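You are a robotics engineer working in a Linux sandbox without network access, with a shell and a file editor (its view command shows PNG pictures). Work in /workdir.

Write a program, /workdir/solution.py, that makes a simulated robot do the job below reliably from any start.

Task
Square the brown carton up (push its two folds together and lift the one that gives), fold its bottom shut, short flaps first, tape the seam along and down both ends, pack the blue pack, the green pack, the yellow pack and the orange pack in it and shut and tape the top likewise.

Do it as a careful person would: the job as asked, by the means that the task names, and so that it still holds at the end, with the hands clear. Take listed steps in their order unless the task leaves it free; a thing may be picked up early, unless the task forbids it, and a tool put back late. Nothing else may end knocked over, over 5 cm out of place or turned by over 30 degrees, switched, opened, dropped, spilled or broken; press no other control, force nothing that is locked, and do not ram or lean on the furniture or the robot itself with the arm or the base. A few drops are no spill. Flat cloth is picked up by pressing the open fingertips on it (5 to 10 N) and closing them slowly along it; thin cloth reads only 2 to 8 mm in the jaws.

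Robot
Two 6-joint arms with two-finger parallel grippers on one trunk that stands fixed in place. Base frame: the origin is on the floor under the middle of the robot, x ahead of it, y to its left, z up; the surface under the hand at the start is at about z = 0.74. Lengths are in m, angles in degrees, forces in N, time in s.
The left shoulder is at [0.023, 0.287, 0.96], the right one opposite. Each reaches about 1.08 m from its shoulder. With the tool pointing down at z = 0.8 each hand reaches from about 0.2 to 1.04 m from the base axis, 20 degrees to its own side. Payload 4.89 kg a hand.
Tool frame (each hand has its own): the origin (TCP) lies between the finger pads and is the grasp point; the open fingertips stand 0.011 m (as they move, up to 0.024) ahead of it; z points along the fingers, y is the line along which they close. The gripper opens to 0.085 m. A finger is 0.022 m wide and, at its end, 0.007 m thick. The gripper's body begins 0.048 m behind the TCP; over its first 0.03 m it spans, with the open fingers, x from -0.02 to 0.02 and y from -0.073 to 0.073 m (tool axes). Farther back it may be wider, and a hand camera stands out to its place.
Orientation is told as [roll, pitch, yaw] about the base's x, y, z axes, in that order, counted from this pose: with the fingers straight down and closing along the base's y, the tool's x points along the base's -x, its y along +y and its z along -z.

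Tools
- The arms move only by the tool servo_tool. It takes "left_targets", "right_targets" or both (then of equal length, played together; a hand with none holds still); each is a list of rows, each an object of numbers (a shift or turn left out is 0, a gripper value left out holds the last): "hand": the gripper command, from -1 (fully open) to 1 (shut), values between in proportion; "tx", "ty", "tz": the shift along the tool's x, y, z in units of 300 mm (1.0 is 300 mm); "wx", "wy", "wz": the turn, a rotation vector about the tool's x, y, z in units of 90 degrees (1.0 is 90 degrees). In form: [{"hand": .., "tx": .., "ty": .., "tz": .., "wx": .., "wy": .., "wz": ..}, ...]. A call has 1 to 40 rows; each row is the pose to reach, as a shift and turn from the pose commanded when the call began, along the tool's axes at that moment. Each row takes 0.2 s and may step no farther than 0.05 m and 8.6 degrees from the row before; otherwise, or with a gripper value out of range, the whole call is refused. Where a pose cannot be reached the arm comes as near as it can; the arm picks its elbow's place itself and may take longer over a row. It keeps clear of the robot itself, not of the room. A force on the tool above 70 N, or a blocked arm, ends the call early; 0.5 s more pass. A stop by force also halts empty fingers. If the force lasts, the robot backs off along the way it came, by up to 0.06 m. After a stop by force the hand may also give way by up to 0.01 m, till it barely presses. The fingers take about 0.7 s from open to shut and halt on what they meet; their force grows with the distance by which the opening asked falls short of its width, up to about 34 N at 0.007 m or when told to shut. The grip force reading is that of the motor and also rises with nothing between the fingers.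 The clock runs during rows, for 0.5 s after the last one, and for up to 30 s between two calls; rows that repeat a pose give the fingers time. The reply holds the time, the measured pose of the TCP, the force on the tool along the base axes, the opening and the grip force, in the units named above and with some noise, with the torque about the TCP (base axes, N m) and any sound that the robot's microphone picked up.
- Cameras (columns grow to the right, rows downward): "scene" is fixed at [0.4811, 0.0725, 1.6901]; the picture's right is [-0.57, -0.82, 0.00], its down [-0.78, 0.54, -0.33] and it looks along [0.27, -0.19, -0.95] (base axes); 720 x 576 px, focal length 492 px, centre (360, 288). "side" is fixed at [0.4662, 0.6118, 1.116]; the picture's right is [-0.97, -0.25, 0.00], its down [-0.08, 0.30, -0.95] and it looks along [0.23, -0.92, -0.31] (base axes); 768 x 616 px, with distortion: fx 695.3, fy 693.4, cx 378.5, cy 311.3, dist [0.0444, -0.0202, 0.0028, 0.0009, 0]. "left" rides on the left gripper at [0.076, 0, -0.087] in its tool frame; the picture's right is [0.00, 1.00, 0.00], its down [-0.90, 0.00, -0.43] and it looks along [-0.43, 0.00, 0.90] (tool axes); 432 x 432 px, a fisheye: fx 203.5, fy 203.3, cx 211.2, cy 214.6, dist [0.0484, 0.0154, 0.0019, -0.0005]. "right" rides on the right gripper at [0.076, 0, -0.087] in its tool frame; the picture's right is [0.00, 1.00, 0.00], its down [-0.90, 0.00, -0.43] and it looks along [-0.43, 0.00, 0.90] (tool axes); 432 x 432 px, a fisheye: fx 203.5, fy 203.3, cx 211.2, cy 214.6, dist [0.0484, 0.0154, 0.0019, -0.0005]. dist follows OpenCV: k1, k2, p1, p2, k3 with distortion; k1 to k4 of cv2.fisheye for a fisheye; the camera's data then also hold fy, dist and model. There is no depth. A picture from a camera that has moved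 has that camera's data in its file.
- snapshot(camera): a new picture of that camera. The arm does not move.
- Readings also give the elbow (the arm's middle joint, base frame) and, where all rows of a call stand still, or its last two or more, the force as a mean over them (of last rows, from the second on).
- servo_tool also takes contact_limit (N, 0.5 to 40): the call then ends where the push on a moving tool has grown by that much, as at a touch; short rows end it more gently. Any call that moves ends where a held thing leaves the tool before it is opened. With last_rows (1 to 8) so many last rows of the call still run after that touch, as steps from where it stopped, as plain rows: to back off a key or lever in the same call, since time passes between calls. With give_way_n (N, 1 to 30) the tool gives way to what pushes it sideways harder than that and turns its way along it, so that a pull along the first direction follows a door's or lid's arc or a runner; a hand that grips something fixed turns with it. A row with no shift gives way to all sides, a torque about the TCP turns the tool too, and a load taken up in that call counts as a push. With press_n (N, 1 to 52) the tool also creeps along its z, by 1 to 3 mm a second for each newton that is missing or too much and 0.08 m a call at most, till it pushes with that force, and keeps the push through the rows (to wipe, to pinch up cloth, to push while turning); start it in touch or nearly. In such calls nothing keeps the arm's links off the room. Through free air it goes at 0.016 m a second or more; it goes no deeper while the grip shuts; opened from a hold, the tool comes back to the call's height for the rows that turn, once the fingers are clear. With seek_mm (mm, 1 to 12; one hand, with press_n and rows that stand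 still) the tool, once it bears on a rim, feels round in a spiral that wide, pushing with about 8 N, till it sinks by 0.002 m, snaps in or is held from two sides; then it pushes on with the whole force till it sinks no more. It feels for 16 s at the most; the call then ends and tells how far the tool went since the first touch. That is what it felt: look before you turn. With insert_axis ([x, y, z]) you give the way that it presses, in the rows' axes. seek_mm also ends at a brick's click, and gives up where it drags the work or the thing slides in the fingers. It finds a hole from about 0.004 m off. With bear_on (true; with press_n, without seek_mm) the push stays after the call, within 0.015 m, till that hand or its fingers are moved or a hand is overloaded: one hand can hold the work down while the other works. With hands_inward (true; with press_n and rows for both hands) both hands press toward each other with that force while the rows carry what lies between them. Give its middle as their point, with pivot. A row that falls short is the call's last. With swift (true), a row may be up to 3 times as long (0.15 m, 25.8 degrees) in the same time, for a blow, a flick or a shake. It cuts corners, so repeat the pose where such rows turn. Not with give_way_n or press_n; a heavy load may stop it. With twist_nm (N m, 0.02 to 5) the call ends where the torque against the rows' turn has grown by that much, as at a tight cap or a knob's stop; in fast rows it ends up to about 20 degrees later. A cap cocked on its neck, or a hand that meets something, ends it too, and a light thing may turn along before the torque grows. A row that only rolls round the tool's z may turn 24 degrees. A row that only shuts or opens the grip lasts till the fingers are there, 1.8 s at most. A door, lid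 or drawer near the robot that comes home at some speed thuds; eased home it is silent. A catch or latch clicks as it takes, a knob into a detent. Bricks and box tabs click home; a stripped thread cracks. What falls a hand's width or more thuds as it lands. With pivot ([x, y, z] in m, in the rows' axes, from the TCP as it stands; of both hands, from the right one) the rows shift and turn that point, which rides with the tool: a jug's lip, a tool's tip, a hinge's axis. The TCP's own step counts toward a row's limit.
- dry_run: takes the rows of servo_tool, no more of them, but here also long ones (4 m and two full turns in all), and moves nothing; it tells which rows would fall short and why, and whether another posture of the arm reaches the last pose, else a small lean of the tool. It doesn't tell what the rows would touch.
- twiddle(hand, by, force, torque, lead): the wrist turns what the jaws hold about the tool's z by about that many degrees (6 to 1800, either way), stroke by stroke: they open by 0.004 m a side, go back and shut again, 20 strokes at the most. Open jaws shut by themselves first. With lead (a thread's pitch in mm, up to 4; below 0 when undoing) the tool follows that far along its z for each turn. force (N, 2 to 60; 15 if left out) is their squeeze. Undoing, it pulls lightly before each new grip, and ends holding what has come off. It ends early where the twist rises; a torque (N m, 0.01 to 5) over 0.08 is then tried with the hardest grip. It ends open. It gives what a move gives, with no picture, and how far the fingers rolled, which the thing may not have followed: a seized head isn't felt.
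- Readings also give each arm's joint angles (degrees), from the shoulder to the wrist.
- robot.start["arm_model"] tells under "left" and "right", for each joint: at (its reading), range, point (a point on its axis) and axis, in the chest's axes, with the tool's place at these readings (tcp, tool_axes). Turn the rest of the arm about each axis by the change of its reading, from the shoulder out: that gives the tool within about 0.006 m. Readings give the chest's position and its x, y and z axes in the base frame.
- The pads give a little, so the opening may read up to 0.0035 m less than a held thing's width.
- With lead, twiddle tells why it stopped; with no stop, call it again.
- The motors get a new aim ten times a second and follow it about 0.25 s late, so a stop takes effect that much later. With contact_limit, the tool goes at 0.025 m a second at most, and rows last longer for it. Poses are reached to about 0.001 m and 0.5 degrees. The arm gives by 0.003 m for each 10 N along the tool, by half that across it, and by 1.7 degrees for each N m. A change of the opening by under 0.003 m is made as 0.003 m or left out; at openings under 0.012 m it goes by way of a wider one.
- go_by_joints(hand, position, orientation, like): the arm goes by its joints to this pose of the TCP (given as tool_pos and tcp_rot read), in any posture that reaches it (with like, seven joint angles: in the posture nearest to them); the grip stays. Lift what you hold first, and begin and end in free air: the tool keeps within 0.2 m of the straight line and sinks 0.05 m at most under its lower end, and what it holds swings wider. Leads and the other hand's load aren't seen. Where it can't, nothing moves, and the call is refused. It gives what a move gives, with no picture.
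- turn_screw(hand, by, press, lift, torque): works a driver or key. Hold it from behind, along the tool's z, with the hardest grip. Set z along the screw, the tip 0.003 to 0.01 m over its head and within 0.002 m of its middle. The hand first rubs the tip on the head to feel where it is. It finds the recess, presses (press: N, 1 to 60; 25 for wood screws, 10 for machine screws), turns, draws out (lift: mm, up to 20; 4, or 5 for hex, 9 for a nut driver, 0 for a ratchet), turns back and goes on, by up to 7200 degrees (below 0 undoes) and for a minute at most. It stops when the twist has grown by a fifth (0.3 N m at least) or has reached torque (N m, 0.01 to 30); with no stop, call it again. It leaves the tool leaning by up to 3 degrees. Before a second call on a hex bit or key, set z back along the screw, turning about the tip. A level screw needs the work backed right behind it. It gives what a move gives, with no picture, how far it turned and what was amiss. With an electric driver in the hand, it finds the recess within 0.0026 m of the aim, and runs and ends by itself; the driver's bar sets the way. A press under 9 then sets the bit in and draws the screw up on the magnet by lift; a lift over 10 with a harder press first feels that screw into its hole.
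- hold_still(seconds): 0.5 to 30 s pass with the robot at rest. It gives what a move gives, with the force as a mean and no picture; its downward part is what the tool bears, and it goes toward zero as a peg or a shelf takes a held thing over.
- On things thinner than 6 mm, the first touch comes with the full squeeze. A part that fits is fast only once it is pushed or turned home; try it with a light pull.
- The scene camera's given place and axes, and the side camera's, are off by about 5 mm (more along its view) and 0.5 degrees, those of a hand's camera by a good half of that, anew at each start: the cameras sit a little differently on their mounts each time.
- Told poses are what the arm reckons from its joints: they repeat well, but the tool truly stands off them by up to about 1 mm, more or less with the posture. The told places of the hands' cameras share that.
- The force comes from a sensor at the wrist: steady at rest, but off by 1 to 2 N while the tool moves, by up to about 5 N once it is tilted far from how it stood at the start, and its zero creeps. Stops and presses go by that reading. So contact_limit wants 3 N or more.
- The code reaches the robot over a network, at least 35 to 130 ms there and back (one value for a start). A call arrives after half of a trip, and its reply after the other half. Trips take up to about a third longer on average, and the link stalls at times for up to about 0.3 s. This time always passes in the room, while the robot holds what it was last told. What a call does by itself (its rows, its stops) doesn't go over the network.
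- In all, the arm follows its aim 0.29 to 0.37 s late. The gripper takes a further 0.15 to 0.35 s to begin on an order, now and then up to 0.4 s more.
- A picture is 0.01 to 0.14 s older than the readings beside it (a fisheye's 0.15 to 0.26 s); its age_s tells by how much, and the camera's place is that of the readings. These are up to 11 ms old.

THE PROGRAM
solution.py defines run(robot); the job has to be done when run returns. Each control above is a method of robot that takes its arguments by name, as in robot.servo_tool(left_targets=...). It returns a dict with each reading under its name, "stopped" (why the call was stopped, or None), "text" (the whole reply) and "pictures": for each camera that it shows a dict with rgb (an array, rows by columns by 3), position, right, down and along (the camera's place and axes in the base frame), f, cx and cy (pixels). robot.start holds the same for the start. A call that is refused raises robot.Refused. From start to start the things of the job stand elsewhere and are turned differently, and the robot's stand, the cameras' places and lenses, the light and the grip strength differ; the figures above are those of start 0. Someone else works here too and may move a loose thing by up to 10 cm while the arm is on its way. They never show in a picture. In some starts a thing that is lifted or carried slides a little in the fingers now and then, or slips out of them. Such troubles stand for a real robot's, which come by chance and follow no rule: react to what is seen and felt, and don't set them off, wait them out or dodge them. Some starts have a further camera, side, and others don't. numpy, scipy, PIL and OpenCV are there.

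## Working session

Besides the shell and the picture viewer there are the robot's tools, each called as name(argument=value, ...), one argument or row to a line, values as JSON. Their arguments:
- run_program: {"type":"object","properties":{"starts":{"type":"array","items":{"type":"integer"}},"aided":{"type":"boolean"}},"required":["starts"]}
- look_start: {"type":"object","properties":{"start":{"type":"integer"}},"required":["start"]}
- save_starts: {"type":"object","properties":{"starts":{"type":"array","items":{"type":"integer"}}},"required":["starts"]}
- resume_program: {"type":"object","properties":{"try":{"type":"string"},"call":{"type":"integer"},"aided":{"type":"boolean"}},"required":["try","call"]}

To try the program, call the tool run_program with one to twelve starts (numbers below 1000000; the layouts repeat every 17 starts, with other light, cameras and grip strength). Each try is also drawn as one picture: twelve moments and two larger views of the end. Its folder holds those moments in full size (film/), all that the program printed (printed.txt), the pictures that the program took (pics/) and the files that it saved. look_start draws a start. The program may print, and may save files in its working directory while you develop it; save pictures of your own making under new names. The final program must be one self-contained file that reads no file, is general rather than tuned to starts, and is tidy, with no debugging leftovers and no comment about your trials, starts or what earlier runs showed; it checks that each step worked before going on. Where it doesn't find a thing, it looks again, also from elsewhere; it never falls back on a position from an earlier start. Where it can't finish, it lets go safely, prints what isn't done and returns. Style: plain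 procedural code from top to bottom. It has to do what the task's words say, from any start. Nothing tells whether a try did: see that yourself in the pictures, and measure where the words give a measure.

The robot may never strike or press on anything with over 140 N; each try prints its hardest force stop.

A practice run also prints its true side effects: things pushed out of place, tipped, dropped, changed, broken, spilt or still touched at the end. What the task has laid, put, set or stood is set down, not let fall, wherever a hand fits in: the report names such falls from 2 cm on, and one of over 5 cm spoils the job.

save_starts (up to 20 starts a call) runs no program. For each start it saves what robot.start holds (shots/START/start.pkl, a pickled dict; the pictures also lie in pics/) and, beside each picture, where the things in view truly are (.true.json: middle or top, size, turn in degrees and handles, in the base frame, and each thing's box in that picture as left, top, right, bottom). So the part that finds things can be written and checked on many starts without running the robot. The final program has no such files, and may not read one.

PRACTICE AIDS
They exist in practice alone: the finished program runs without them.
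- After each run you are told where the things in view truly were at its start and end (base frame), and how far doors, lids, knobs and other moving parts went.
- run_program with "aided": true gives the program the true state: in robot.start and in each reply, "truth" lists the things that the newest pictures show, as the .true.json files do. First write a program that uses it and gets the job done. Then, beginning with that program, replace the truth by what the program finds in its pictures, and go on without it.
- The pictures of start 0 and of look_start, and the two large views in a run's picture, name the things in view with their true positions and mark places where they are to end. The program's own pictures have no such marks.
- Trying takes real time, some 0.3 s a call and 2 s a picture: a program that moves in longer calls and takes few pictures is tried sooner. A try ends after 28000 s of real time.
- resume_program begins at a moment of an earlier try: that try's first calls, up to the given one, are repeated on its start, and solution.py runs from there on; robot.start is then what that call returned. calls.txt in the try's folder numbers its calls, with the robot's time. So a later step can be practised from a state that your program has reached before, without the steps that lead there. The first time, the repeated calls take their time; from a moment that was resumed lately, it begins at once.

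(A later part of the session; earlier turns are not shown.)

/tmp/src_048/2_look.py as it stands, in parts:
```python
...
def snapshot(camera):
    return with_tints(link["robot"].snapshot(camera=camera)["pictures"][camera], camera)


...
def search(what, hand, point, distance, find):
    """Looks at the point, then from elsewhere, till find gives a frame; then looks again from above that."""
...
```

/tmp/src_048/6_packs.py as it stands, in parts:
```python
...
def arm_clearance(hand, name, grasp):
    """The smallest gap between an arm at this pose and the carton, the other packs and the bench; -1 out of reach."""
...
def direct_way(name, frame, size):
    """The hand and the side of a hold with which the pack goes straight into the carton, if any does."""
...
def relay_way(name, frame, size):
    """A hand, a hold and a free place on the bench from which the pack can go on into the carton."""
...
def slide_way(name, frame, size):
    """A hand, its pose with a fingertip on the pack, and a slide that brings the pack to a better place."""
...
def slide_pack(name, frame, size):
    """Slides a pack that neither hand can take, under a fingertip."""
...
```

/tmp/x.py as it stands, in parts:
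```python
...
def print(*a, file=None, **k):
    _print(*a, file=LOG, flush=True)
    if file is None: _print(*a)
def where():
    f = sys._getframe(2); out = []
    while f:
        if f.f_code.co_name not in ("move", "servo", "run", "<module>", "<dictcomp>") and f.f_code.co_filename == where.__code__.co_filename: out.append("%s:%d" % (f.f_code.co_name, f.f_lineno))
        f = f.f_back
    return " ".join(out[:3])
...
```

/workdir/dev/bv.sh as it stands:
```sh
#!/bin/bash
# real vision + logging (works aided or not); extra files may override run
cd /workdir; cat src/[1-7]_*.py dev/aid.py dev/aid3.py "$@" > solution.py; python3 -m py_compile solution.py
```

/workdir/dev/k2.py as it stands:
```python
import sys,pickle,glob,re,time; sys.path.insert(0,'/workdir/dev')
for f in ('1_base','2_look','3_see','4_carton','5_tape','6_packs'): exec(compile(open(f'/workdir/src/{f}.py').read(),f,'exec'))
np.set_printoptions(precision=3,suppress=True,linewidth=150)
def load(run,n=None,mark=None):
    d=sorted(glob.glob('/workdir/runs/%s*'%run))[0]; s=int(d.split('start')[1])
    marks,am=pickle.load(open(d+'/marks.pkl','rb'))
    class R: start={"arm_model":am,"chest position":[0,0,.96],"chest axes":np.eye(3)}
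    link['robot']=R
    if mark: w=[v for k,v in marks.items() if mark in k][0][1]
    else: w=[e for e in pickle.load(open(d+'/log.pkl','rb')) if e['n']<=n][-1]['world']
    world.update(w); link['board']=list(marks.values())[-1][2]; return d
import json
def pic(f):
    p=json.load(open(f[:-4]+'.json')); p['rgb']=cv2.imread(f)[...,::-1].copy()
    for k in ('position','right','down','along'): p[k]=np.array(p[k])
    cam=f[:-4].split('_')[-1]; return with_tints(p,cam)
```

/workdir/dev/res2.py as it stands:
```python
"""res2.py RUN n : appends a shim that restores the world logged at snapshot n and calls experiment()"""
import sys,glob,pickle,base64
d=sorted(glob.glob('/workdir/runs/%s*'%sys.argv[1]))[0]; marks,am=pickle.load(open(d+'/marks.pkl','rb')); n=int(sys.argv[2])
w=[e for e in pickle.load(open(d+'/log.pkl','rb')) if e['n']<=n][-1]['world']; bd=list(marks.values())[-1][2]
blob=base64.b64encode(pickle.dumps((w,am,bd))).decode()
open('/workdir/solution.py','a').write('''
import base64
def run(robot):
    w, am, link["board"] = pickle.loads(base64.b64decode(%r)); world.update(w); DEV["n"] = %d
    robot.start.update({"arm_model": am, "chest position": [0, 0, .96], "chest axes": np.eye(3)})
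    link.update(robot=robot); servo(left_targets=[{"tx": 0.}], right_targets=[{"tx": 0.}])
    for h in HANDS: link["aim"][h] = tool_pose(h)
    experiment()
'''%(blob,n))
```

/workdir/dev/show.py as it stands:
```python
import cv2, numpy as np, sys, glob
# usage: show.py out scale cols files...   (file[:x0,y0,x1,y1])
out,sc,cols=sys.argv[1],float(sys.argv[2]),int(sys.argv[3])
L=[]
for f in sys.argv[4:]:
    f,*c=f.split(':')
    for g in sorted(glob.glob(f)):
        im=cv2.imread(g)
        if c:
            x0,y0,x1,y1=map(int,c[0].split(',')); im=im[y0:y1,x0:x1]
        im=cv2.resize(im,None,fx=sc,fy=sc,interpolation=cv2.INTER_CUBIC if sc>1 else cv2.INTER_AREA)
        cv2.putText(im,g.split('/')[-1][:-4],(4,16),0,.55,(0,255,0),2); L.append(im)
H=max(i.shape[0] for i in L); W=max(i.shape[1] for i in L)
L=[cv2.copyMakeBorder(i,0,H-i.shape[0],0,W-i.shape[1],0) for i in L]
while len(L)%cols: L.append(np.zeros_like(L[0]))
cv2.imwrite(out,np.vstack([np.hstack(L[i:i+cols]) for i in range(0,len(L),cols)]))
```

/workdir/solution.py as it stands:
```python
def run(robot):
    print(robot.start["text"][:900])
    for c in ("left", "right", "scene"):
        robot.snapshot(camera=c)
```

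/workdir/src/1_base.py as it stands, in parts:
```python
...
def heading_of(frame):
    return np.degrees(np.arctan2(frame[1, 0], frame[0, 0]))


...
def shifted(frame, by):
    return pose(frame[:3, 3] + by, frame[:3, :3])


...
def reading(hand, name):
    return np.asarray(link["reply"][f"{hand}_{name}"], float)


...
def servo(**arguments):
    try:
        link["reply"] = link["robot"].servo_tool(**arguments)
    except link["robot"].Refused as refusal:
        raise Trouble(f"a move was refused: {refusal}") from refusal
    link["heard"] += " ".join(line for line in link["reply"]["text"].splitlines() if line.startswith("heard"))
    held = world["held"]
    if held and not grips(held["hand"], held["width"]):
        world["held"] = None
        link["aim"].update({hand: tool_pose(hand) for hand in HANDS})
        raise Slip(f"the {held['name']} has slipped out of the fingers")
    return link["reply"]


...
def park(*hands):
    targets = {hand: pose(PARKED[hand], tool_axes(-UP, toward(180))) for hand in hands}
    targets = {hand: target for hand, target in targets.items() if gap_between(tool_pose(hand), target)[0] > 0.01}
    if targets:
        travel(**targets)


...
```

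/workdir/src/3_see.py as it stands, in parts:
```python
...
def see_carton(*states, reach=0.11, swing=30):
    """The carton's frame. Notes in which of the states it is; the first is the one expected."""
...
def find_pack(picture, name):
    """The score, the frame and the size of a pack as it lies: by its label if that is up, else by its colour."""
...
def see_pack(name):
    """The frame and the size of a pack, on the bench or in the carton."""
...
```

```bash
cd /workdir && grep -h -B5 -A9 "lay_strip:126[01] " runs/050_start115/moves.txt | tail -22 | sed 's/ l \[[^]]*\] F\[[^]]*\] g[0-9.]* / /' | cut -c1-170; cat runs/051_start115/printed.txt | tail -5; python3 dev/show.py /tmp/a.png 1 2 'runs/051_start115/pics/00[1-9]*.png'
```

```text
153 t310 bear:370 lay_strip:1263 shut_and_tape:1498 | r [0.5104, 0.09, 1.0479] F[-0.4, -3.6, -0.4] g0.0218  heard: rip
154 t311 bear:370 lay_strip:1263 shut_and_tape:1498 | r [0.511, 0.0893, 1.0488] F[-1.5, -2.8, -0.4] g0.0218 
   >> 155 handle [0.3 1.1 1.1 0.7] (array([-0.6,  1.1, -0.2]), 90) roller [-120.   -0.   45.]
156 t314 roll:1212 stroke:1217 lay_strip:1264 | r [0.5114, 0.0891, 1.0175] F[-1.1, -3.0, -0.3] g0.0218  heard: rip
   >> 157 handle [ 0.2  1.2  1.  -0.1] (array([-0.6,  0.4, -0. ]), 90) roller [-121.   -0.   12.]
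158 t316 roll:1212 lay_strip:1266 shut_and_tape:1498 | r [0.526, 0.0745, 1.0364] F[-0.9, -3.9, -1.3] g0.0218 
--
440 t1004 roll:1212 stroke:1217 lay_strip:1257 | r [0.5691, 0.0122, 1.0191] F[1.4, -6.6, 5.5] g0.0218  heard: rip, rip
441 t1005 bear:370 lay_strip:1256 shut_and_tape:1498 | r [0.5684, 0.0125, 1.0187] F[0.8, -6.1, 7.3] g0.0218 
   >> 442 handle [ 0.2 -0.3 -0.2  0.1] (array([-0.6,  1.5, -0.9]), 90) roller [-67.  -1.  60.]
443 t1008 roll:1212 stroke:1217 lay_strip:1257 | r [0.5349, 0.046, 1.0051] F[2.2, -6.2, 5.4] g0.0218  heard: rip
   >> 444 handle [ 0.4 -0.2 -0.   1. ] (array([-1.1,  1.9, -0.3]), 90) roller [-98.  -2.  61.]
445 t1012 roll:1212 lay_strip:1260 shut_and_tape:1498 | r [0.5048, 0.0766, 0.9761] F[0.7, -6.6, 0.0] g0.0218 
   >> 446 handle [0.4 0.  0.  1.2] (array([-0.8,  1.3, -0.5]), 90) roller [-124.   -2.   49.]
447 t1014 roll:1212 lay_strip:1262 shut_and_tape:1498 | r [0.5114, 0.0713, 0.9747] F[1.0, -7.0, -0.4] g0.0218 
448 t1015 bear:370 lay_strip:1263 shut_and_tape:1498 | r [0.5123, 0.0687, 0.9754] F[-1.4, -3.5, 0.8] g0.0218  heard: rip
449 t1016 bear:370 lay_strip:1263 shut_and_tape:1498 | r [0.5133, 0.0682, 0.9753] F[-2.1, -3.4, 0.5] g0.0218 
450 t1017 bear:370 lay_strip:1263 shut_and_tape:1498 | r [0.5137, 0.0671, 0.9747] F[-1.7, -3.6, 0.0] g0.0218 
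451 t1018 bear:370 lay_strip:1263 shut_and_tape:1498 | r [0.5147, 0.0663, 0.9743] F[-3.1, -2.3, 0.3] g0.0218 
   >> 452 handle [0.6 1.4 0.6 2.4] (array([-0.2,  1. , -0.5]), 90) roller [-114.   -1.   42.]
453 t1020 roll:1212 stroke:1217 lay_strip:1264 | r [0.5151, 0.0669, 0.9429] F[-3.2, -2.6, -0.1] g0.0218  heard: rip
   >> 454 handle [0.5 1.6 0.5 1.1] (array([-0.9,  0.9, -0.8]), 90) roller [-115.    1.   11.]
right_joint angles: [48.9, 38.6, 0.0, 112.8, 211.9, 129.3, 134.2]
right_elbow: [0.2292, -0.2158, 1.292]
right joints allow a turn about the tool's z of: [40.0, -300.0]
chest position: [-0.0002, -0.0001, 0.9602]
chest axes: [[1.0, 0.0, 0.0003], [0.0, 1.0, -0.0001], [-0.0003, 0.0001, 1.0]]Traceback (most recent call last):
  File "/workdir/dev/show.py", line 13, in <module>
    H=max(i.shape[0] for i in L); W=max(i.shape[1] for i in L)
ValueError: max() iterable argument is empty
```

View /tmp/a.png

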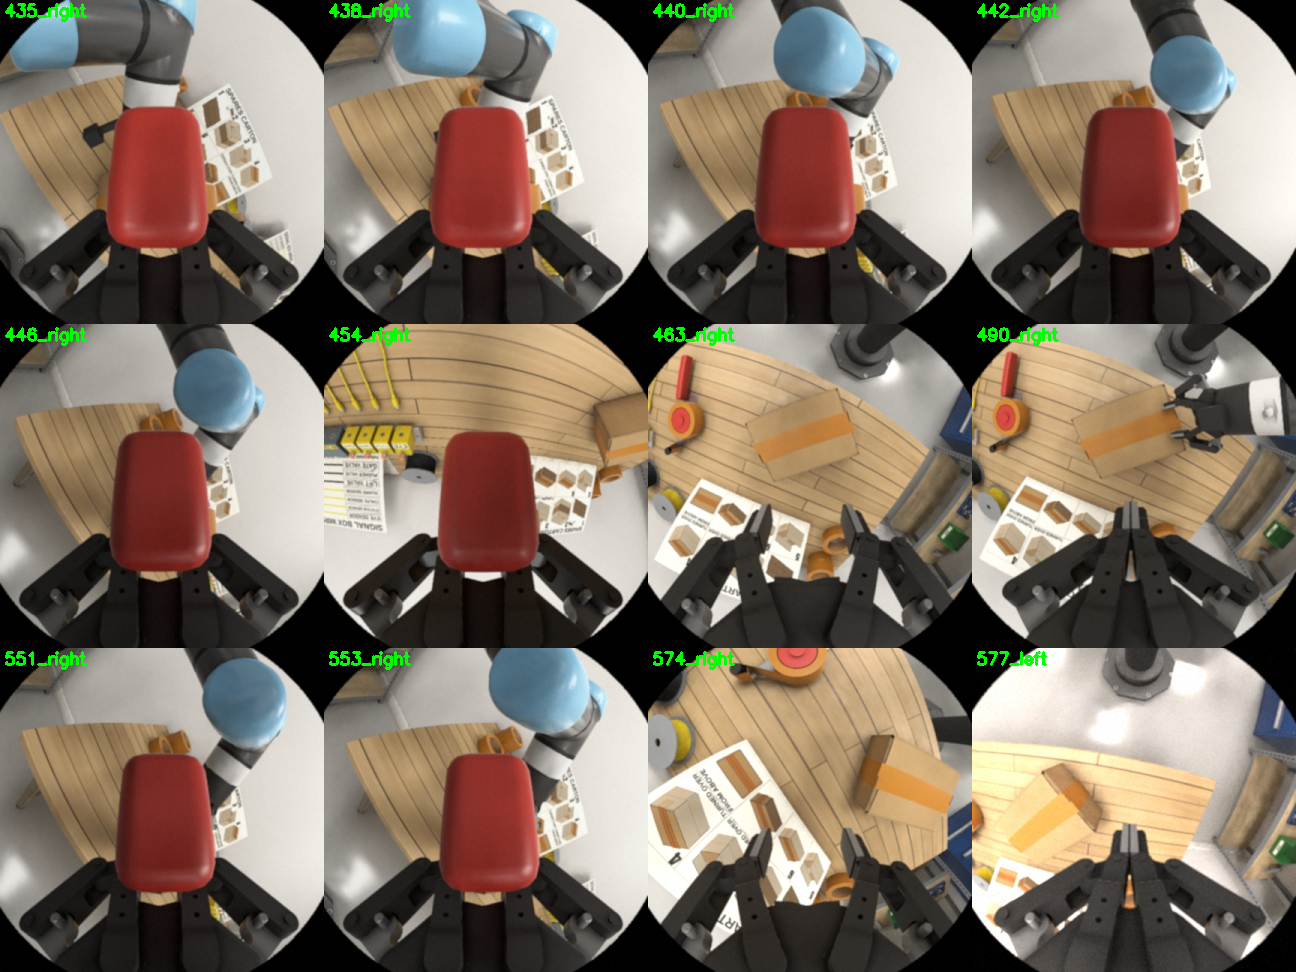

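```bash
cd /workdir && ls runs/051_start115/pics; python3 dev/show.py /tmp/b.png 1 2 'runs/051_start115/pics/*left.png' 'runs/051_start115/pics/*scene.png:150,150,582,582' 'runs/051_start115/pics/*side.png:100,100,700,532'
```

```text
450_left.json
450_left.png
451_right.json
451_right.png
452_scene.json
452_scene.png
```

View /tmp/b.png

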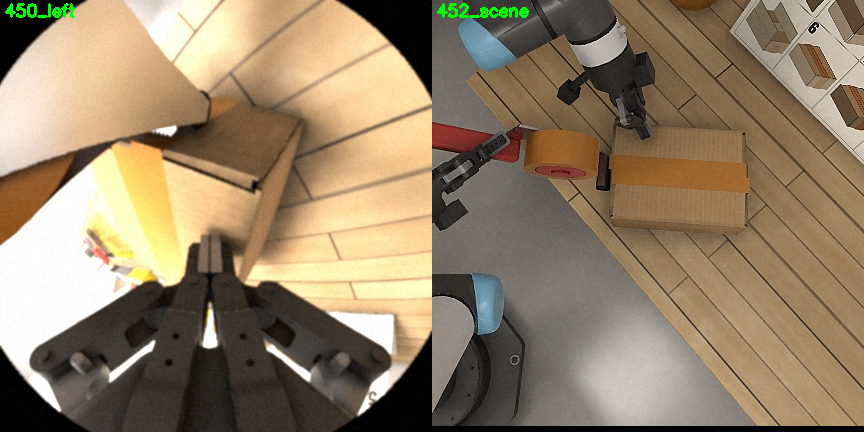

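```bash
cd /workdir && cat > dev/wall.py <<'E'
import glob,re,sys,numpy as np
al=np.array([.707,-.707,0])
for d in sorted(sum((glob.glob('/workdir/runs/%s*'%a) for a in sys.argv[1:]),[])):
    M=[]
    for l in open(d+'/moves.txt'):
        m=re.match(r'(\d+) t(\d+) (.*?) \| l (\[.*?\]) F(\[.*?\]) g(\S+) r (\[.*?\]) F(\[.*?\]) g(\S+)(.*)',l)
        if m: M.append((m[3],np.array(eval(m[4])),np.array(eval(m[5])),np.array(eval(m[7])),np.array(eval(m[8])),m[10]))
    idx=[i for i,m in enumerate(M) if 'lay_strip' in m[0]]
    groups=np.split(idx,np.where(np.diff(idx)>3)[0]+1)
    for g in groups:
        S=[M[i] for i in range(g[0],g[-1]+1)]
        ln=[int(re.search(r'lay_strip:(\d+)',s[0])[1]) if 'lay_strip' in s[0] else 0 for s in S]; base=ln[0]
        k=[i for i,n in enumerate(ln) if n-base>=17]
        if not k: continue
        i0=k[0]; F0,P0=S[i0][4],S[i0][3]
        print(d[-9:],' '.join('%.0f/%.1f%s'%((s[3]-P0)@al*1000,-(s[4]-F0)@al,'r'*s[5].count('rip')+'S'*s[5].count('snap')) if 'bear' in s[0] or j==0 else '|%.1f%s'%(-(s[4]-F0)@al,'r'*s[5].count('rip')+'S'*s[5].count('snap')) for j,s in enumerate(S[i0+1:-2])),' L',S[i0][2].round(0),S[-3][2].round(0))
E
python3 dev/wall.py 046 047 050
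```

```text
6_start17 6/5.4r |5.9r |3.8 |4.0 |5.2S  L [ 1.  0. 14.] [ 2. -0. 14.]
6_start17 7/2.1 10/4.6r 10/5.2 10/5.7 |6.0r |4.4 |4.5 |5.7S  L [-1. -0. 14.] [ 0. -1. 14.]
6_start19 7/0.1 11/2.1 13/3.3 14/5.0r 15/6.1 |4.7r |5.0rr |4.2r |5.8S  L [-3.  1. 13.] [-2. -0. 12.]
6_start19 8/0.7 11/0.1 14/4.8r 15/3.2 17/5.3 |5.0r |4.3 |3.7 |6.2S  L [-4.  0. 13.] [-3.  1. 13.]
6_start20 8/-0.1 12/-0.3 15/3.3 16/4.5r 18/5.6 |4.9r |4.5rr |3.9r |5.9S  L [-3. -2. 14.] [-2. -2. 14.]
6_start20 7/-0.0 12/1.7 13/3.7r 14/5.9 |5.6r |4.6 |4.7 |5.5S  L [-3. -0. 14.] [-2. -1. 14.]
6_start23 7/0.6 10/3.2 11/4.6r 12/4.5 12/4.5 14/5.3 |4.5r |3.3 |2.8 |4.1S  L [-2. -0. 14.] [-0. -1. 14.]
6_start23 7/-0.0 10/2.5 12/4.7r 13/4.4 14/4.9 15/4.8 15/4.8 16/4.9 17/4.5 17/4.7 18/4.6 |2.9r |1.9 |3.0S  L [-2. -1. 15.] [-1. -2. 15.]
6_start24 7/0.4 10/4.4 11/5.4r |4.0r |3.1 |3.6 |3.9S  L [ 0.  1. 15.] [ 1.  1. 15.]
6_start24 6/0.6 9/4.5r 9/4.2 11/5.2 11/5.0 12/5.5 |5.2r |3.0 |4.0S  L [-1. -1. 14.] [-0. -1. 14.]
6_start33 6/4.0r 7/5.4 |4.9r |3.2 |3.7 |4.2S  L [-0.  1. 15.] [ 1.  0. 15.]
6_start33 6/3.1 8/4.9r 8/5.4 |4.4r |4.2r |3.0r |5.2S  L [-1.  1. 14.] [ 0.  1. 13.]
7_start18 7/0.1 10/4.7 11/4.0r 12/5.4 |4.6r |4.2rr |3.4r |4.4S  L [-1. -1. 14.] [-1. -2. 13.]
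7_start18 7/1.2 9/3.8r 11/5.2 11/6.2 |4.5r |5.1r |3.9 |5.7S  L [-3. -2. 13.] [ 1. -3. 12.]
7_start21 7/1.1 10/3.8 11/5.2r 11/5.2 12/6.0 |6.0r |5.0 |3.5 |5.2S  L [-0.  2. 13.] [ 1.  1. 13.]
7_start21 8/1.4 11/3.1 12/6.4r |6.4r |4.7r |4.8 |6.4S  L [-1.  1. 13.] [ 0.  1. 13.]
7_start26 7/1.5 9/4.5r 10/5.5 |5.4r |3.9r |3.3r |5.7S  L [-0.  1. 12.] [ 1.  1. 12.]
7_start26 8/0.2 10/3.5r 12/4.6 13/5.4 |5.7r |5.2r |4.4 |5.4S  L [-1. -0. 13.] [-0. -0. 12.]
7_start27 7/3.7 8/4.7r 8/5.2 9/6.4 |5.1r |4.8 |3.7 |6.9S  L [-1.  1. 11.] [ 1. -1. 11.]
7_start27 8/-0.2 11/4.2r 11/4.9 12/5.2 12/5.9 |5.5r |4.0rr |4.1 |4.2S  L [ 0.  1. 12.] [ 1.  1. 13.]
7_start29 8/0.6 11/5.3r |4.7r |4.7r |4.3r |5.4S  L [ 0. -0. 12.] [ 1. -1. 12.]
7_start29 8/0.7 11/4.0 11/4.0 13/4.9r 13/6.9 13/6.8 13/4.7 13/5.9 |5.8r |4.5r |4.6r |5.4S  L [-1.  0. 14.] [ 0. -1. 13.]
7_start32 7/0.3 12/0.2 15/2.6 16/5.6r |3.8r |3.4 |4.2 |5.2S  L [ 0. -0. 13.] [ 1. -0. 13.]
7_start32 8/0.3 12/0.6 15/2.9 16/6.1r |4.4r |4.7 |3.7 |5.8S  L [-3. -0. 13.] [-2. -1. 12.]
_start108 7/2.4 9/4.0r 10/5.4 |4.7r |4.0 |4.0 |4.1S  L [-1. -1. 12.] [-1. -2. 12.]
_start108 8/-0.4 12/1.6 13/4.6r 14/4.9 15/5.7 |6.6r |4.3 |4.2 |6.5S  L [-3. -1. 14.] [-2. -1. 13.]
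_start112 5/6.2r |5.8r |4.1 |3.5 |5.0S  L [ 1.  0. 13.] [ 2. -1. 14.]
_start115 9/0.6 11/1.8 13/4.0r 14/5.3 |4.9r |4.1 |4.8 |6.3S  L [-1.  0. 13.] [-1. -0. 12.]
_start115 8/-0.5 11/3.7r 12/4.2 13/3.8 14/5.7 |5.6r |5.0 |4.9 |7.0S  L [-3. -0. 12.] [-2. -1. 12.]
```

```bash
cd /workdir && cat > dev/top.py <<'E'
import glob,re,sys,numpy as np
al=np.array([.707,-.707,0])
for d in sorted(sum((glob.glob('/workdir/runs/%s*'%a) for a in sys.argv[1:]),[])):
    M=[]
    for l in open(d+'/moves.txt'):
        m=re.match(r'(\d+) t(\d+) (.*?) \| l (\[.*?\]) F(\[.*?\]) g(\S+) r (\[.*?\]) F(\[.*?\]) g(\S+)(.*)',l)
        if m: M.append((m[3],np.array(eval(m[4])),np.array(eval(m[5])),np.array(eval(m[7])),np.array(eval(m[8])),m[10]))
    starts=[i for i,m in enumerate(M) if m[0].startswith('travel') and 'lay_strip' in m[0]]
    for i in starts:
        F0,P0=M[i+2][4],M[i+2][3]; o=[]; j=i+3; top=False
        while j<len(M) and 'lay_strip' in M[j][0] or 'hold_beside' in M[j][0]:
            s=M[j]; j+=1
            if 'hold_beside' in s[0]: continue
            snd='r'*s[5].count('rip')+'S'*s[5].count('snap')
            if 'stroke' in s[0] and (s[3]-P0)@al<-.08: top=True
            if not top: o.append('%.0f/%.1f%s'%(-(s[3]-P0)@al*1000,(s[4]-F0)@al,snd))
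            elif 'stroke' in s[0]: o.append('|%.1f%s'%((s[4]-F0)[2],snd))
            elif s[0].startswith('roll'): break
        print(d[-9:],' '.join(o))
E
python3 dev/top.py 046 047 050_start108 050_start115
```

```text
6_start17 20/3.4 24/4.4r 25/5.3 |10.2rr |7.2r |7.3rr |7.6rr |6.3r |4.9rr |5.2rr
6_start17 21/0.4 24/3.0 28/4.3r 30/5.4 |7.7rrr |7.5r |7.9rr |11.1rr |6.8rr |6.1r |4.1rr
6_start19 21/0.5 24/2.8 28/4.4r 30/5.4 |3.2rr |8.0r |8.4rr |10.7rr |6.5rr |7.8rr |7.1r
6_start19 20/2.8 24/4.2r 26/5.2 26/5.7 |5.2rrr |7.1rr |6.7r |7.9rr |6.3rr |7.8rr |2.2r
6_start20 21/-0.4 24/2.6 27/4.1r 30/5.2 31/5.2 32/6.7 |8.9rrrr |1.4r |7.9r |9.2rr |7.5rr |5.7rr |5.5r
6_start20 21/1.0 24/2.9 27/4.5r 29/5.9 |-0.6rr |6.9r |6.1r |10.4rr |6.1rr |6.4r |6.1rr
6_start23 20/4.5r 21/4.8 23/6.0 |11.3rrrr |8.4r |7.1r |8.5rr |5.1rr |6.4rr |5.6r
6_start23 20/4.7r 21/5.2 22/5.4 |8.0rrr |6.6r |6.9r |8.3rr |7.0rr |3.2r |7.5r
6_start24 20/3.2 23/5.2r 25/4.7 26/5.6 |9.0rrrr |6.4r |6.9r |10.6rr |6.9rr |5.9r |5.9rr
6_start24 21/3.8 23/4.7r 24/5.9 |8.8rrrr |8.1r |6.6r |9.6rr |5.9rr |6.7r |5.8rr
6_start33 21/2.0 24/3.5 28/5.3r |10.5rrr |7.7r |6.8rr |10.5rr |6.5r |5.2rr |5.3rr
6_start33 20/1.8 23/3.4 26/5.3r |10.0rrr |7.5r |7.3r |5.8rr |5.4rr |4.1r |5.2rr
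7_start18 21/0.1 24/2.6 28/4.7r 30/5.9 |7.1rrr |8.2r |6.7r |10.0rr |8.6rr |5.6rr |6.8r
7_start18 21/1.3 24/4.0 27/5.3r |7.3rrr |7.2r |7.3rr |8.2rr |7.7rr |6.3r |5.3rr
7_start21 21/3.3 24/5.2r 24/5.6 |9.1rrrr |8.1r |6.0r |9.1rr |7.1rr |7.3r |5.4rr
7_start21 20/3.0 24/4.1r 26/5.9 |8.8rrr |7.9r |6.5r |7.7rr |7.2rr |6.7r |5.4rr
7_start26 21/0.3 25/1.6 28/3.7 31/5.7r |7.0rrr |6.6r |6.0rr |5.4rr |4.8rr |4.5r |5.5rr
7_start26 21/2.5 25/3.7r 27/5.1 29/6.4 |2.6rr |6.8r |6.6rr |10.8rr |6.5rr |6.0r |5.7rr
7_start27 20/5.4r |7.8rrr |7.8r |7.3r |9.0rr |7.6r |6.4rr |5.4rr
7_start27 19/6.0r |2.6rr |7.3r |7.3rr |10.9rr |7.3rr |6.5r |5.4rr
7_start29 21/2.6 23/4.5r 25/5.3 |7.7rrr |9.1r |7.3rr |7.4rr |7.2rr |5.3rr |7.6r
7_start29 19/5.6r |6.3rrr |7.1r |6.3r |5.8rr |5.8rr |6.8r |5.6r
7_start32 20/2.6 24/4.7r 26/5.3 |0.1rr |6.7r |6.9rr |9.1r |6.8rr |6.8rr |8.1r
7_start32 19/5.4r |0.0r |6.6r |6.0r |10.2rr |6.7rr |7.0rr |7.5r
_start108 20/2.5 23/3.8 27/5.4r |10.8rrr |7.7r |6.9rr |8.2rr |5.7rr |6.2r |5.9rr
_start108 21/2.6 24/3.3 27/4.8r 29/5.7 |9.3rrrr |6.6r |6.9rr |9.3rr |6.6rr |6.2rr |5.4r
_start115 20/1.8 23/3.1 27/5.2r 28/6.0 |4.7rrrr |8.0r |6.8rr |10.3rr |6.9rr |5.5rr |6.7r
_start115 19/4.2r 21/5.2 22/5.9 |1.4rrr |6.2r |5.9r |5.6rr |5.4rr |5.4rr |5.3r
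```

```bash
cd /workdir
python3 - <<'E'
exec(open('/workdir/dev/k2.py').read())
d=load('050_start112',mark='pack the blue pack')
print(world['carton'][:2,3],heading_of(world['carton']),world['edge'],world['left'])
P=sorted(glob.glob('/workdir/runs/049_start112/pics/*.png'),key=lambda f:int(f.split('/')[-1][:3]))
for f in P:
    n=int(f.split('/')[-1][:3])
    if 240<n<470 or n>730:
        p=pic(f); s,F,size=find_pack(p,'blue')
        o=''
        if F is not None and s>.7:
            o='%s h%.0f '%(F[:3,3],heading_of(F)); world['packs']['blue']=F,size
            if 'left' in f:
                w=direct_way('blue',F,size) or relay_way('blue',F,size)
                if w: o+=str(w[:3])+str(None if w[3] is None else w[3][:2,3])
                else:
                    h,on,sl=slide_way('blue',F,size); o+='slide %s %s z%s room %.3f'%(h,sl[:2],on[:3,2],min(arm_clearance(h,'blue',on),arm_clearance(h,'blue',shifted(on,sl))))
        print(f.split('/')[-1],'%.2f'%s,o)
E
```

```text
[ 0.814 -0.309] -47.065354 0.6980000000000003 0.025634
249_right.png 0.78 [ 0.797 -0.096  0.757] h-10 
259_right.png 0.90 [ 0.801 -0.094  0.757] h-10 
261_right.png 0.90 [ 0.801 -0.096  0.757] h-9 
271_right.png 0.89 [ 0.799 -0.096  0.757] h-9 
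272_right.png 0.90 [ 0.798 -0.096  0.757] h-9 
282_right.png 0.00 
286_left.png 0.93 [ 0.795 -0.106  0.757] h-8 ('right', -1, 12)None
306_left.png 0.91 [ 0.845 -0.142  0.757] h-3 slide right [-0.095  0.055] z[ 0.    -0.287 -0.958] room 0.030
307_left.png 0.91 [ 0.845 -0.14   0.757] h-4 slide right [-0.095  0.055] z[ 0.    -0.287 -0.958] room 0.031
322_right.png 0.58 
326_left.png 0.89 [ 0.845 -0.139  0.757] h-4 slide right [-0.095  0.055] z[ 0.    -0.287 -0.958] room 0.032
328_left.png 0.91 [ 0.849 -0.142  0.757] h-4 slide left [-0.095  0.055] z[ 0.    -0.514 -0.857] room 0.047
342_right.png 0.59 
345_left.png 0.90 [ 0.845 -0.142  0.757] h-4 slide right [-0.095  0.055] z[ 0.    -0.287 -0.958] room 0.029
347_left.png 0.92 [ 0.847 -0.142  0.757] h-4 slide left [-0.095  0.055] z[ 0.    -0.514 -0.857] room 0.047
362_right.png 0.58 
365_left.png 0.92 [ 0.844 -0.141  0.757] h-4 slide right [-0.095  0.055] z[ 0.    -0.287 -0.958] room 0.030
367_left.png 0.92 [ 0.846 -0.141  0.757] h-4 slide right [-0.095  0.055] z[ 0.    -0.287 -0.958] room 0.030
385_right.png 0.58 
389_left.png 0.92 [ 0.843 -0.142  0.757] h-4 slide right [-0.057  0.057] z[ 0.    -0.287 -0.958] room 0.029
391_left.png 0.91 [ 0.847 -0.141  0.757] h-3 slide left [-0.095  0.055] z[ 0.    -0.514 -0.857] room 0.048
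405_right.png 0.58 
409_left.png 0.91 [ 0.843 -0.142  0.757] h-4 slide right [-0.057  0.057] z[ 0.    -0.287 -0.958] room 0.030
411_left.png 0.92 [ 0.847 -0.141  0.757] h-4 slide left [-0.095  0.055] z[ 0.    -0.514 -0.857] room 0.048
414_left.png 0.92 [ 0.845 -0.141  0.757] h-4 slide right [-0.095  0.055] z[ 0.    -0.287 -0.958] room 0.030
437_right.png 0.00 
440_left.png 0.91 [ 0.844 -0.142  0.757] h-4 slide right [-0.095  0.055] z[ 0.    -0.287 -0.958] room 0.030
442_left.png 0.91 [ 0.845 -0.14   0.757] h-3 slide right [-0.095  0.055] z[ 0.    -0.287 -0.958] room 0.032
457_right.png 0.00 
460_left.png 0.91 [ 0.844 -0.142  0.757] h-4 slide right [-0.095  0.055] z[ 0.    -0.287 -0.958] room 0.030
462_left.png 0.92 [ 0.846 -0.141  0.757] h-4 slide left [-0.095  0.055] z[ 0.    -0.514 -0.857] room 0.048
736_right.png 0.00 
739_left.png 0.91 [ 0.842 -0.141  0.757] h-4 slide right [-0.069  0.04 ] z[ 0.    -0.287 -0.958] room 0.030
741_left.png 0.91 [ 0.844 -0.141  0.757] h-3 slide right [-0.095  0.055] z[ 0.    -0.287 -0.958] room 0.030
758_right.png 0.00 
761_left.png 0.91 [ 0.842 -0.142  0.757] h-4 slide right [-0.057  0.057] z[ 0.    -0.287 -0.958] room 0.030
763_left.png 0.91 [ 0.844 -0.142  0.757] h-4 slide right [-0.095  0.055] z[ 0.    -0.287 -0.958] room 0.029
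766_left.png 0.92 [ 0.842 -0.141  0.757] h-4 slide right [-0.069  0.04 ] z[ 0.    -0.287 -0.958] room 0.030
```

```bash
cd /workdir && cat > dev/calls.py <<'E'
import sys,glob
d=sorted(glob.glob('/workdir/runs/%s*'%sys.argv[1]))[0]
P=sorted((f.split('/')[-1] for f in glob.glob(d+'/pics/*.png')),key=lambda f:int(f.split('_')[0])); P=[p for p in P if not p.startswith('000')]
S=[l.split()[0] for l in open(d+'/calls.txt') if 'snapshot' in l]
print(' '.join('%s=%s'%(p[:-4],c) for p,c in zip(P,S) if int(sys.argv[2])<=int(p.split('_')[0])<=int(sys.argv[3])))
E
python3 dev/calls.py 049_start112 280 350; python3 dev/calls.py 049_start112 750 800; tail -32 runs/049_start112/calls.txt | tr '\n' ';' | sed 's/servo_tool/m/g; s/snapshot/S/g'
cat > dev/x2.py <<'E'
_bear = bear
def bear(hand, *a, **k):
    d = _bear(hand, *a, **k); snapshot("scene"); snapshot(hand); print("joints", reading(hand, "joint angles"), "depth", d); return d
def experiment():
    see_carton("upright"); park("right")
    frame, size = see_pack("blue")
    print(slide_way("blue", frame, size))
    slide_pack("blue", frame, size)
    print(see_pack("blue"))
E
bash dev/bv.sh dev/x2.py; python3 dev/res2.py 050_start112 238
```

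```text
282_right=240 286_left=243 306_left=262 307_left=263 322_right=277 326_left=280 328_left=282 342_right=295 345_left=298 347_left=300
758_right=694 761_left=697 763_left=699 766_left=702
689 1599.2 s m;690 1601.8 s m;691 1602.9 s m;692 1608.0 s m;693 1611.7 s m;694 1611.8 s S;695 1615.7 s m;696 1620.9 s m;697 1620.9 s S;698 1622.6 s m;699 1622.7 s S;700 1628.6 s m;701 1633.7 s m;702 1633.8 s S;703 1639.6 s m;704 1642.2 s m;705 1647.2 s m;706 1648.3 s m;707 1651.2 s m;708 1652.8 s m;709 1653.7 s m;710 1654.6 s m;711 1655.5 s m;712 1656.3 s m;713 1659.0 s m;714 1661.1 s m;715 1662.2 s m;716 1663.3 s m;717 1664.4 s m;718 1665.5 s m;719 1666.6 s m;720 1667.7 s m;
```

resume_program(
  try="049_start112",
  call=263,
  aided=true,
)

```text
start 112: the program ran to its end; ended at 628 s after 25 calls; force stops 0; side effects: none; picture: runs/052_start112/film.png
truly, at the start (base frame, m): brown carton middle [0.827, -0.314, 0.742], turned -66.0 degrees; blue pack middle [0.8, -0.103, 0.757], turned -9.0 degrees; brown carton inside top [0.788, -0.331, 0.818], turned -66.0 degrees; green pack middle [0.933, -0.106, 0.755], turned -156.0 degrees; yellow pack middle [0.885, 0.009, 0.753], turned 160.0 degrees; orange pack middle [0.776, -0.011, 0.754], turned 52.0 degrees; brown carton left bottom flap middle [0.739, -0.32, 0.748], turned to 0.0 degrees (shut 90.0, open 0.0); brown carton front bottom flap middle [0.748, -0.349, 0.742], turned to 0.0 degrees (shut 90.0, open 0.0); brown carton back bottom flap middle [0.808, -0.486, 0.751], turned to 0.0 degrees (shut 90.0, open 0.0); brown carton left wall middle [0.814, -0.286, 0.748], turned to 2.0 degrees (shut 90.0, open 0.0); brown carton right bottom flap middle [0.824, -0.512, 0.744],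 turned to -0.0 degrees (shut 90.0, open 0.0); brown carton back wall middle [0.887, -0.451, 0.751], turned to 178.0 degrees (shut 90.0, open 0.0)
truly, at the end (base frame, m): brown carton middle [0.867, -0.254, 0.79], turned -46.0 degrees; blue pack middle [0.85, -0.139, 0.757], turned -4.0 degrees; brown carton inside top [0.812, -0.307, 0.748], turned -46.0 degrees; green pack middle [0.933, -0.106, 0.755], turned -156.0 degrees; yellow pack middle [0.885, 0.009, 0.753], turned 160.0 degrees; orange pack middle [0.776, -0.011, 0.754], turned 52.0 degrees; brown carton back top flap middle [0.759, -0.362, 0.876], turned to 1.1 degrees (shut 90.0, open 0.0)
truly, parts that move: brown carton left bottom flap turns from 90 (shut) to 0 (open) degrees: 0 at the start, 0 to 94.2 on the way, 89.8 at the end; brown carton front bottom flap turns from 90 (shut) to 0 (open) degrees: 0 at the start, 0 to 90.3 on the way, 90.1 at the end; brown carton back bottom flap turns from 90 (shut) to 0 (open) degrees: 0 at the start, 0 to 90.5 on the way, 90 at the end; brown carton left wall turns from 90 (shut) to 0 (open) degrees: 2 at the start, 2 to 135 on the way, 88.8 at the end; brown carton right bottom flap turns from 90 (shut) to 0 (open) degrees: -0 at the start, -0 to 95.9 on the way, 89.8 at the end; brown carton back wall turns from 90 (shut) to 0 (open) degrees: 178 at the start, 45 to 178 on the way, 91.2 at the end; brown carton left top flap turns from 90 (shut) to 0 (open) degrees: 0 at the start, 0 to 0 on the way, -0 at the end; brown carton front top flap turns from 90 (shut) to 0 (open) degrees: 0 at the start, 0 to 7.8 on the way, 0.9 at the end
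('right', array([[-0.    ,  1.    ,  0.    ,  0.845 ],
       [ 0.9578,  0.    , -0.2873, -0.1332],
       [-0.2873, -0.    , -0.9578,  0.7997],
       [ 0.    ,  0.    ,  0.    ,  1.    ]]), array([-0.0953,  0.055 ,  0.    ]))
joints [ 15.3  62.9   0.   43.9 102.2 106.  106.2] depth 0.0026799999999999997
(array([[ 0.997 ,  0.077 ,  0.    ,  0.8462],
       [-0.077 ,  0.997 ,  0.    , -0.1411],
       [ 0.    ,  0.    ,  1.    ,  0.757 ],
       [ 0.    ,  0.    ,  0.    ,  1.    ]]), (0.072, 0.056, 0.034))
```

```bash
cd /workdir && d=$(ls -d runs/052*); cut -c1-250 $d/moves.txt | grep -v ">> .* \(green\|yellow\|orange\)" | sed 's/ l \[0\.[34][0-9]*, 0\.4[0-9]*, 1[^]]*\] F\[[^]]*\] g[0-9.]* / /' | head -60; ls $d/pics | grep png
```

```text
239 t570  | l [0.7888, -0.0998, 1.0322] F[0.6, 0.7, 0.3] g0.0000 r [0.4009, -0.5004, 1.1002] F[-0.1, 0.5, 0.0] g0.0604 
240 t573 travel:328 look_at:449 search:458 | l [0.7889, -0.1001, 1.0321] F[0.5, 0.2, 0.4] g0.0000 r [0.8504, -0.3048, 1.0856] F[-0.3, 0.0, 0.1] g0.0604 
   >> 241 carton upright 0.81 [ 0.8125 -0.3043] -46.6 | moved -0.5 5.7 h-1.6 | err -0.4 3.7 h-0.8  {'backT': 1.1, 'right wall': 88.8, 'leftB': 89.8, 'rightB': 89.8, 'frontB': 90.1}
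242 t578 travel:328 park:348 experiment:1615 | l [0.7889, -0.1002, 1.032] F[0.2, 0.9, 0.6] g0.0000 r [0.4004, -0.501, 1.1003] F[0.0, 0.0, 0.2] g0.0604 
   >> 243 blue 0.91 [ 0.8451 -0.1399  0.757 ]  -4.9 -0.9 h0.1 ([0.85, -0.139, 0.757], 0)
   >> 244 blue 0.91 [ 0.845 -0.14   0.757]  -5.0 -1.0 h0.6 ([0.85, -0.139, 0.757], 0)
245 t585 travel:328 park:348 see_pack:779 | r [0.4004, -0.5009, 1.1003] F[-0.1, 0.3, 0.4] g0.0604 
('right', array([[-0.    ,  1.    ,  0.    ,  0.845 ],
       [ 0.9578,  0.    , -0.2873, -0.1332],
       [-0.2873, -0.    , -0.9578,  0.7997],
       [ 0.    ,  0.    ,  0.    ,  1.    ]]), array([-0.0953,  0.055 ,  0.    ]))
246 t590 grip:305 slide_pack:1374 experiment:1618 | r [0.4003, -0.501, 1.1003] F[-0.6, 0.2, 0.2] g0.0000 
247 t594 travel:328 come_down:335 slide_pack:1375 | r [0.8323, -0.097, 0.9909] F[0.3, 0.3, 0.5] g0.0000 
248 t596 come_down:336 slide_pack:1375 experiment:1618 | r [0.8462, -0.0916, 0.9647] F[0.5, 0.7, 0.4] g0.0000 
249 t598 slide_pack:1376 experiment:1618 | r [0.8472, -0.1349, 0.816] F[0.4, 0.3, 0.7] g0.0000 
250 t600 slide_pack:1378 experiment:1618 | r [0.8473, -0.1349, 0.8007] F[0.0, 0.6, 1.1] g0.0000 
251 t601 bear:370 bear:1613 slide_pack:1379 | r [0.8472, -0.1349, 0.7999] F[0.0, 0.2, 3.6] g0.0000 
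252 t602 bear:370 bear:1613 slide_pack:1379 | r [0.8472, -0.1349, 0.7999] F[-1.2, -0.1, 5.2] g0.0000 
joints [ 15.3  62.9   0.   43.9 102.2 106.  106.2] depth 0.0026799999999999997
255 t606 slide_pack:1380 experiment:1618 | r [0.7521, -0.0797, 0.7979] F[0.7, 0.4, 0.0] g0.0000 
256 t608 slide_pack:1381 experiment:1618 | r [0.7516, -0.0362, 0.9633] F[0.2, 0.4, -0.4] g0.0000 
257 t609 rise:340 slide_pack:1383 experiment:1618 | r [0.7516, -0.0364, 0.9911] F[-0.2, 0.4, -0.7] g0.0000 
258 t615 travel:328 park:348 slide_pack:1384 | r [0.4002, -0.4996, 1.1] F[-0.1, -0.4, 0.6] g0.0000 
259 t620 travel:328 look_at:449 search:458 | l [0.7431, -0.0807, 1.0337] F[0.3, 0.3, 0.6] g0.0000 r [0.4002, -0.5001, 1.1002] F[-0.2, 0.2, 0.6] g0.0000 
   >> 260 blue 0.92 [ 0.8458 -0.1439  0.757 ]  -4.2 -4.9 h-0.9 ([0.85, -0.139, 0.757], 0)
261 t622 travel:328 look_at:449 search:460 | l [0.8005, -0.1106, 1.0269] F[0.4, 0.9, 0.1] g0.0000 r [0.4004, -0.4999, 1.1001] F[-0.3, 0.0, 0.2] g0.0000 
   >> 262 blue 0.91 [ 0.8462 -0.1411  0.757 ]  -3.8 -2.1 h-0.4 ([0.85, -0.139, 0.757], 0)
263 t628 travel:328 park:348 see_pack:779 | r [0.4006, -0.4998, 1.1001] F[0.2, 0.2, 0.8] g0.0000 
(array([[ 0.997 ,  0.077 ,  0.    ,  0.8462],
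       [-0.077 ,  0.997 ,  0.    , -0.1411],
       [ 0.    ,  0.    ,  1.    ,  0.757 ],
       [ 0.    ,  0.    ,  0.    ,  1.    ]]), (0.072, 0.056, 0.034))
308_left.png
311_right.png
313_left.png
314_left.png
324_scene.png
325_right.png
331_left.png
333_left.png
```

```bash
cd /workdir && for d in runs/04[5-7]*; do if grep -q slide_pack $d/moves.txt; then echo $d; awk '/>> .* (blue|green|yellow|orange) 0\.[89]/{last[$3]=$0} /slide_pack/ && /grip/{for(k in last) print "  before", last[k]} /bear.*slide_pack|^[0-9]+ t[0-9]+ slide_pack/{print}' $d/moves.txt | cut -c1-190 | sed 's/ [lr] \[0\.[34][0-9]*, -\?0\.[45][0-9]*, 1[^]]*\] F\[[^]]*\] g[0-9.]* / /' | head -22; fi; done; python3 dev/show.py /tmp/b.png 1 2 'runs/052_start112/pics/324_scene.png:100,100,532,532' 'runs/052_start112/pics/325_right.png'
```

```text
runs/046_start24
  before    >> 345 orange 0.86 [0.9982 0.0016 0.754 ]  -3.8 1.6 h0.7 ([1.002, 0.0, 0.754], 0)
  before    >> 342 yellow 0.85 [ 0.8479 -0.2155  0.79  ]  -1.1 -2.5 h0.6 ([0.849, -0.213, 0.79], 0)
  before    >> 301 green 0.90 [ 0.8475 -0.2156  0.762 ]  -2.5 -0.6 h-0.5 ([0.85, -0.215, 0.762], 0)
  before    >> 258 blue 0.92 [ 0.7823 -0.1371  0.764 ]  6.3 1.9 h-0.1 ([0.776, -0.139, 0.764], 0)
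350 t831 slide_pack:1374 take_pack:1391 pack_one:1446 | l [0.9863, 0.0068, 0.8081] F[-0.1, 0.6, 0.8] g0.0000 
351 t832 slide_pack:1376 take_pack:1391 pack_one:1446 | l [0.9864, 0.0071, 0.7943] F[-0.5, 0.6, 3.2] g0.0000 
352 t833 bear:364 slide_pack:1377 take_pack:1391 | l [0.9863, 0.0071, 0.7942] F[-0.9, 0.9, 5.4] g0.0000 
353 t837 slide_pack:1378 take_pack:1391 pack_one:1446 | l [0.8916, 0.0623, 0.7939] F[1.9, -0.7, 3.7] g0.0000 
354 t840 slide_pack:1379 take_pack:1391 pack_one:1446 | l [0.8248, 0.101, 0.942] F[0.1, 0.5, 0.4] g0.0000 
runs/047_start27
  before    >> 243 orange 0.92 [ 0.7743 -0.0106  0.754 ]  -1.7 0.4 h0.7 ([0.776, -0.011, 0.754], 0)
  before    >> 243 yellow 0.85 [0.8834 0.0093 0.753 ]  -1.6 0.3 h-0.5 ([0.885, 0.009, 0.753], 0)
  before    >> 243 green 0.92 [ 0.932  -0.1071  0.755 ]  -1.0 -1.1 h-1.0 ([0.933, -0.106, 0.755], 0)
  before    >> 243 blue 0.90 [ 0.7982 -0.1039  0.757 ]  -1.8 -0.9 h0.2 ([0.8, -0.103, 0.757], 0)
248 t572 slide_pack:1375 take_pack:1392 pack_one:1448 | l [0.7974, -0.0971, 0.8125] F[0.6, 0.2, -0.3] g0.0000 
249 t573 slide_pack:1377 take_pack:1392 pack_one:1448 | l [0.7974, -0.097, 0.7998] F[-0.8, -0.1, 4.3] g0.0000 
250 t576 slide_pack:1379 take_pack:1392 pack_one:1448 | l [0.7486, -0.0837, 0.7973] F[0.5, -0.2, -0.5] g0.0000 
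251 t578 slide_pack:1380 take_pack:1392 pack_one:1448 | l [0.7486, -0.0414, 0.9605] F[0.0, -0.1, -0.5] g0.0000 
  before    >> 260 orange 0.93 [ 0.7743 -0.0091  0.754 ]  -1.7 1.9 h0.1 ([0.776, -0.011, 0.754], 0)
  before    >> 260 yellow 0.85 [0.8835 0.0111 0.753 ]  -1.5 2.1 h-0.5 ([0.885, 0.009, 0.753], 0)
  before    >> 260 green 0.90 [ 0.9322 -0.1052  0.755 ]  -0.8 0.8 h-0.5 ([0.933, -0.106, 0.755], 0)
  before    >> 260 blue 0.90 [ 0.798  -0.1022  0.757 ]  -2.0 0.8 h0.2 ([0.8, -0.103, 0.757], 0)
265 t619 slide_pack:1375 take_pack:1392 pack_one:1448 | l [0.8002, -0.0943, 0.8155] F[0.0, -0.1, -0.3] g0.0000 
266 t621 slide_pack:1377 take_pack:1392 pack_one:1448 | l [0.8004, -0.0945, 0.8] F[0.0, -0.1, 0.2] g0.0000 
267 t622 bear:369 slide_pack:1378 take_pack:1392 | l [0.8004, -0.0945, 0.7996] F[0.0, -0.1, 2.5] g0.0000 
268 t623 bear:369 slide_pack:1378 take_pack:1392 | l [0.8004, -0.0945, 0.7996] F[-0.2, 0.1, 4.5] g0.0000 
269 t625 slide_pack:1379 take_pack:1392 pack_one:1448 | l [0.7517, -0.081, 0.7971] F[0.7, 0.1, -0.2] g0.0000 
270 t628 slide_pack:1380 take_pack:1392 pack_one:1448 | l [0.7515, -0.0383, 0.9636] F[0.1, 0.0, -0.8] g0.0000 
  before    >> 279 orange 0.93 [ 0.7746 -0.0089  0.754 ]  -1.4 2.1 h1.2 ([0.776, -0.011, 0.754], 0)
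  before    >> 279 yellow 0.85 [0.8841 0.0111 0.753 ]  -0.9 2.1 h0.2 ([0.885, 0.009, 0.753], 0)
  before    >> 279 green 0.91 [ 0.9326 -0.105   0.755 ]  -0.4 1.0 h-0.5 ([0.933, -0.106, 0.755], 0)
  before    >> 279 blue 0.90 [ 0.7982 -0.1019  0.757 ]  -1.8 1.1 h0.7 ([0.8, -0.103, 0.757], 0)
```

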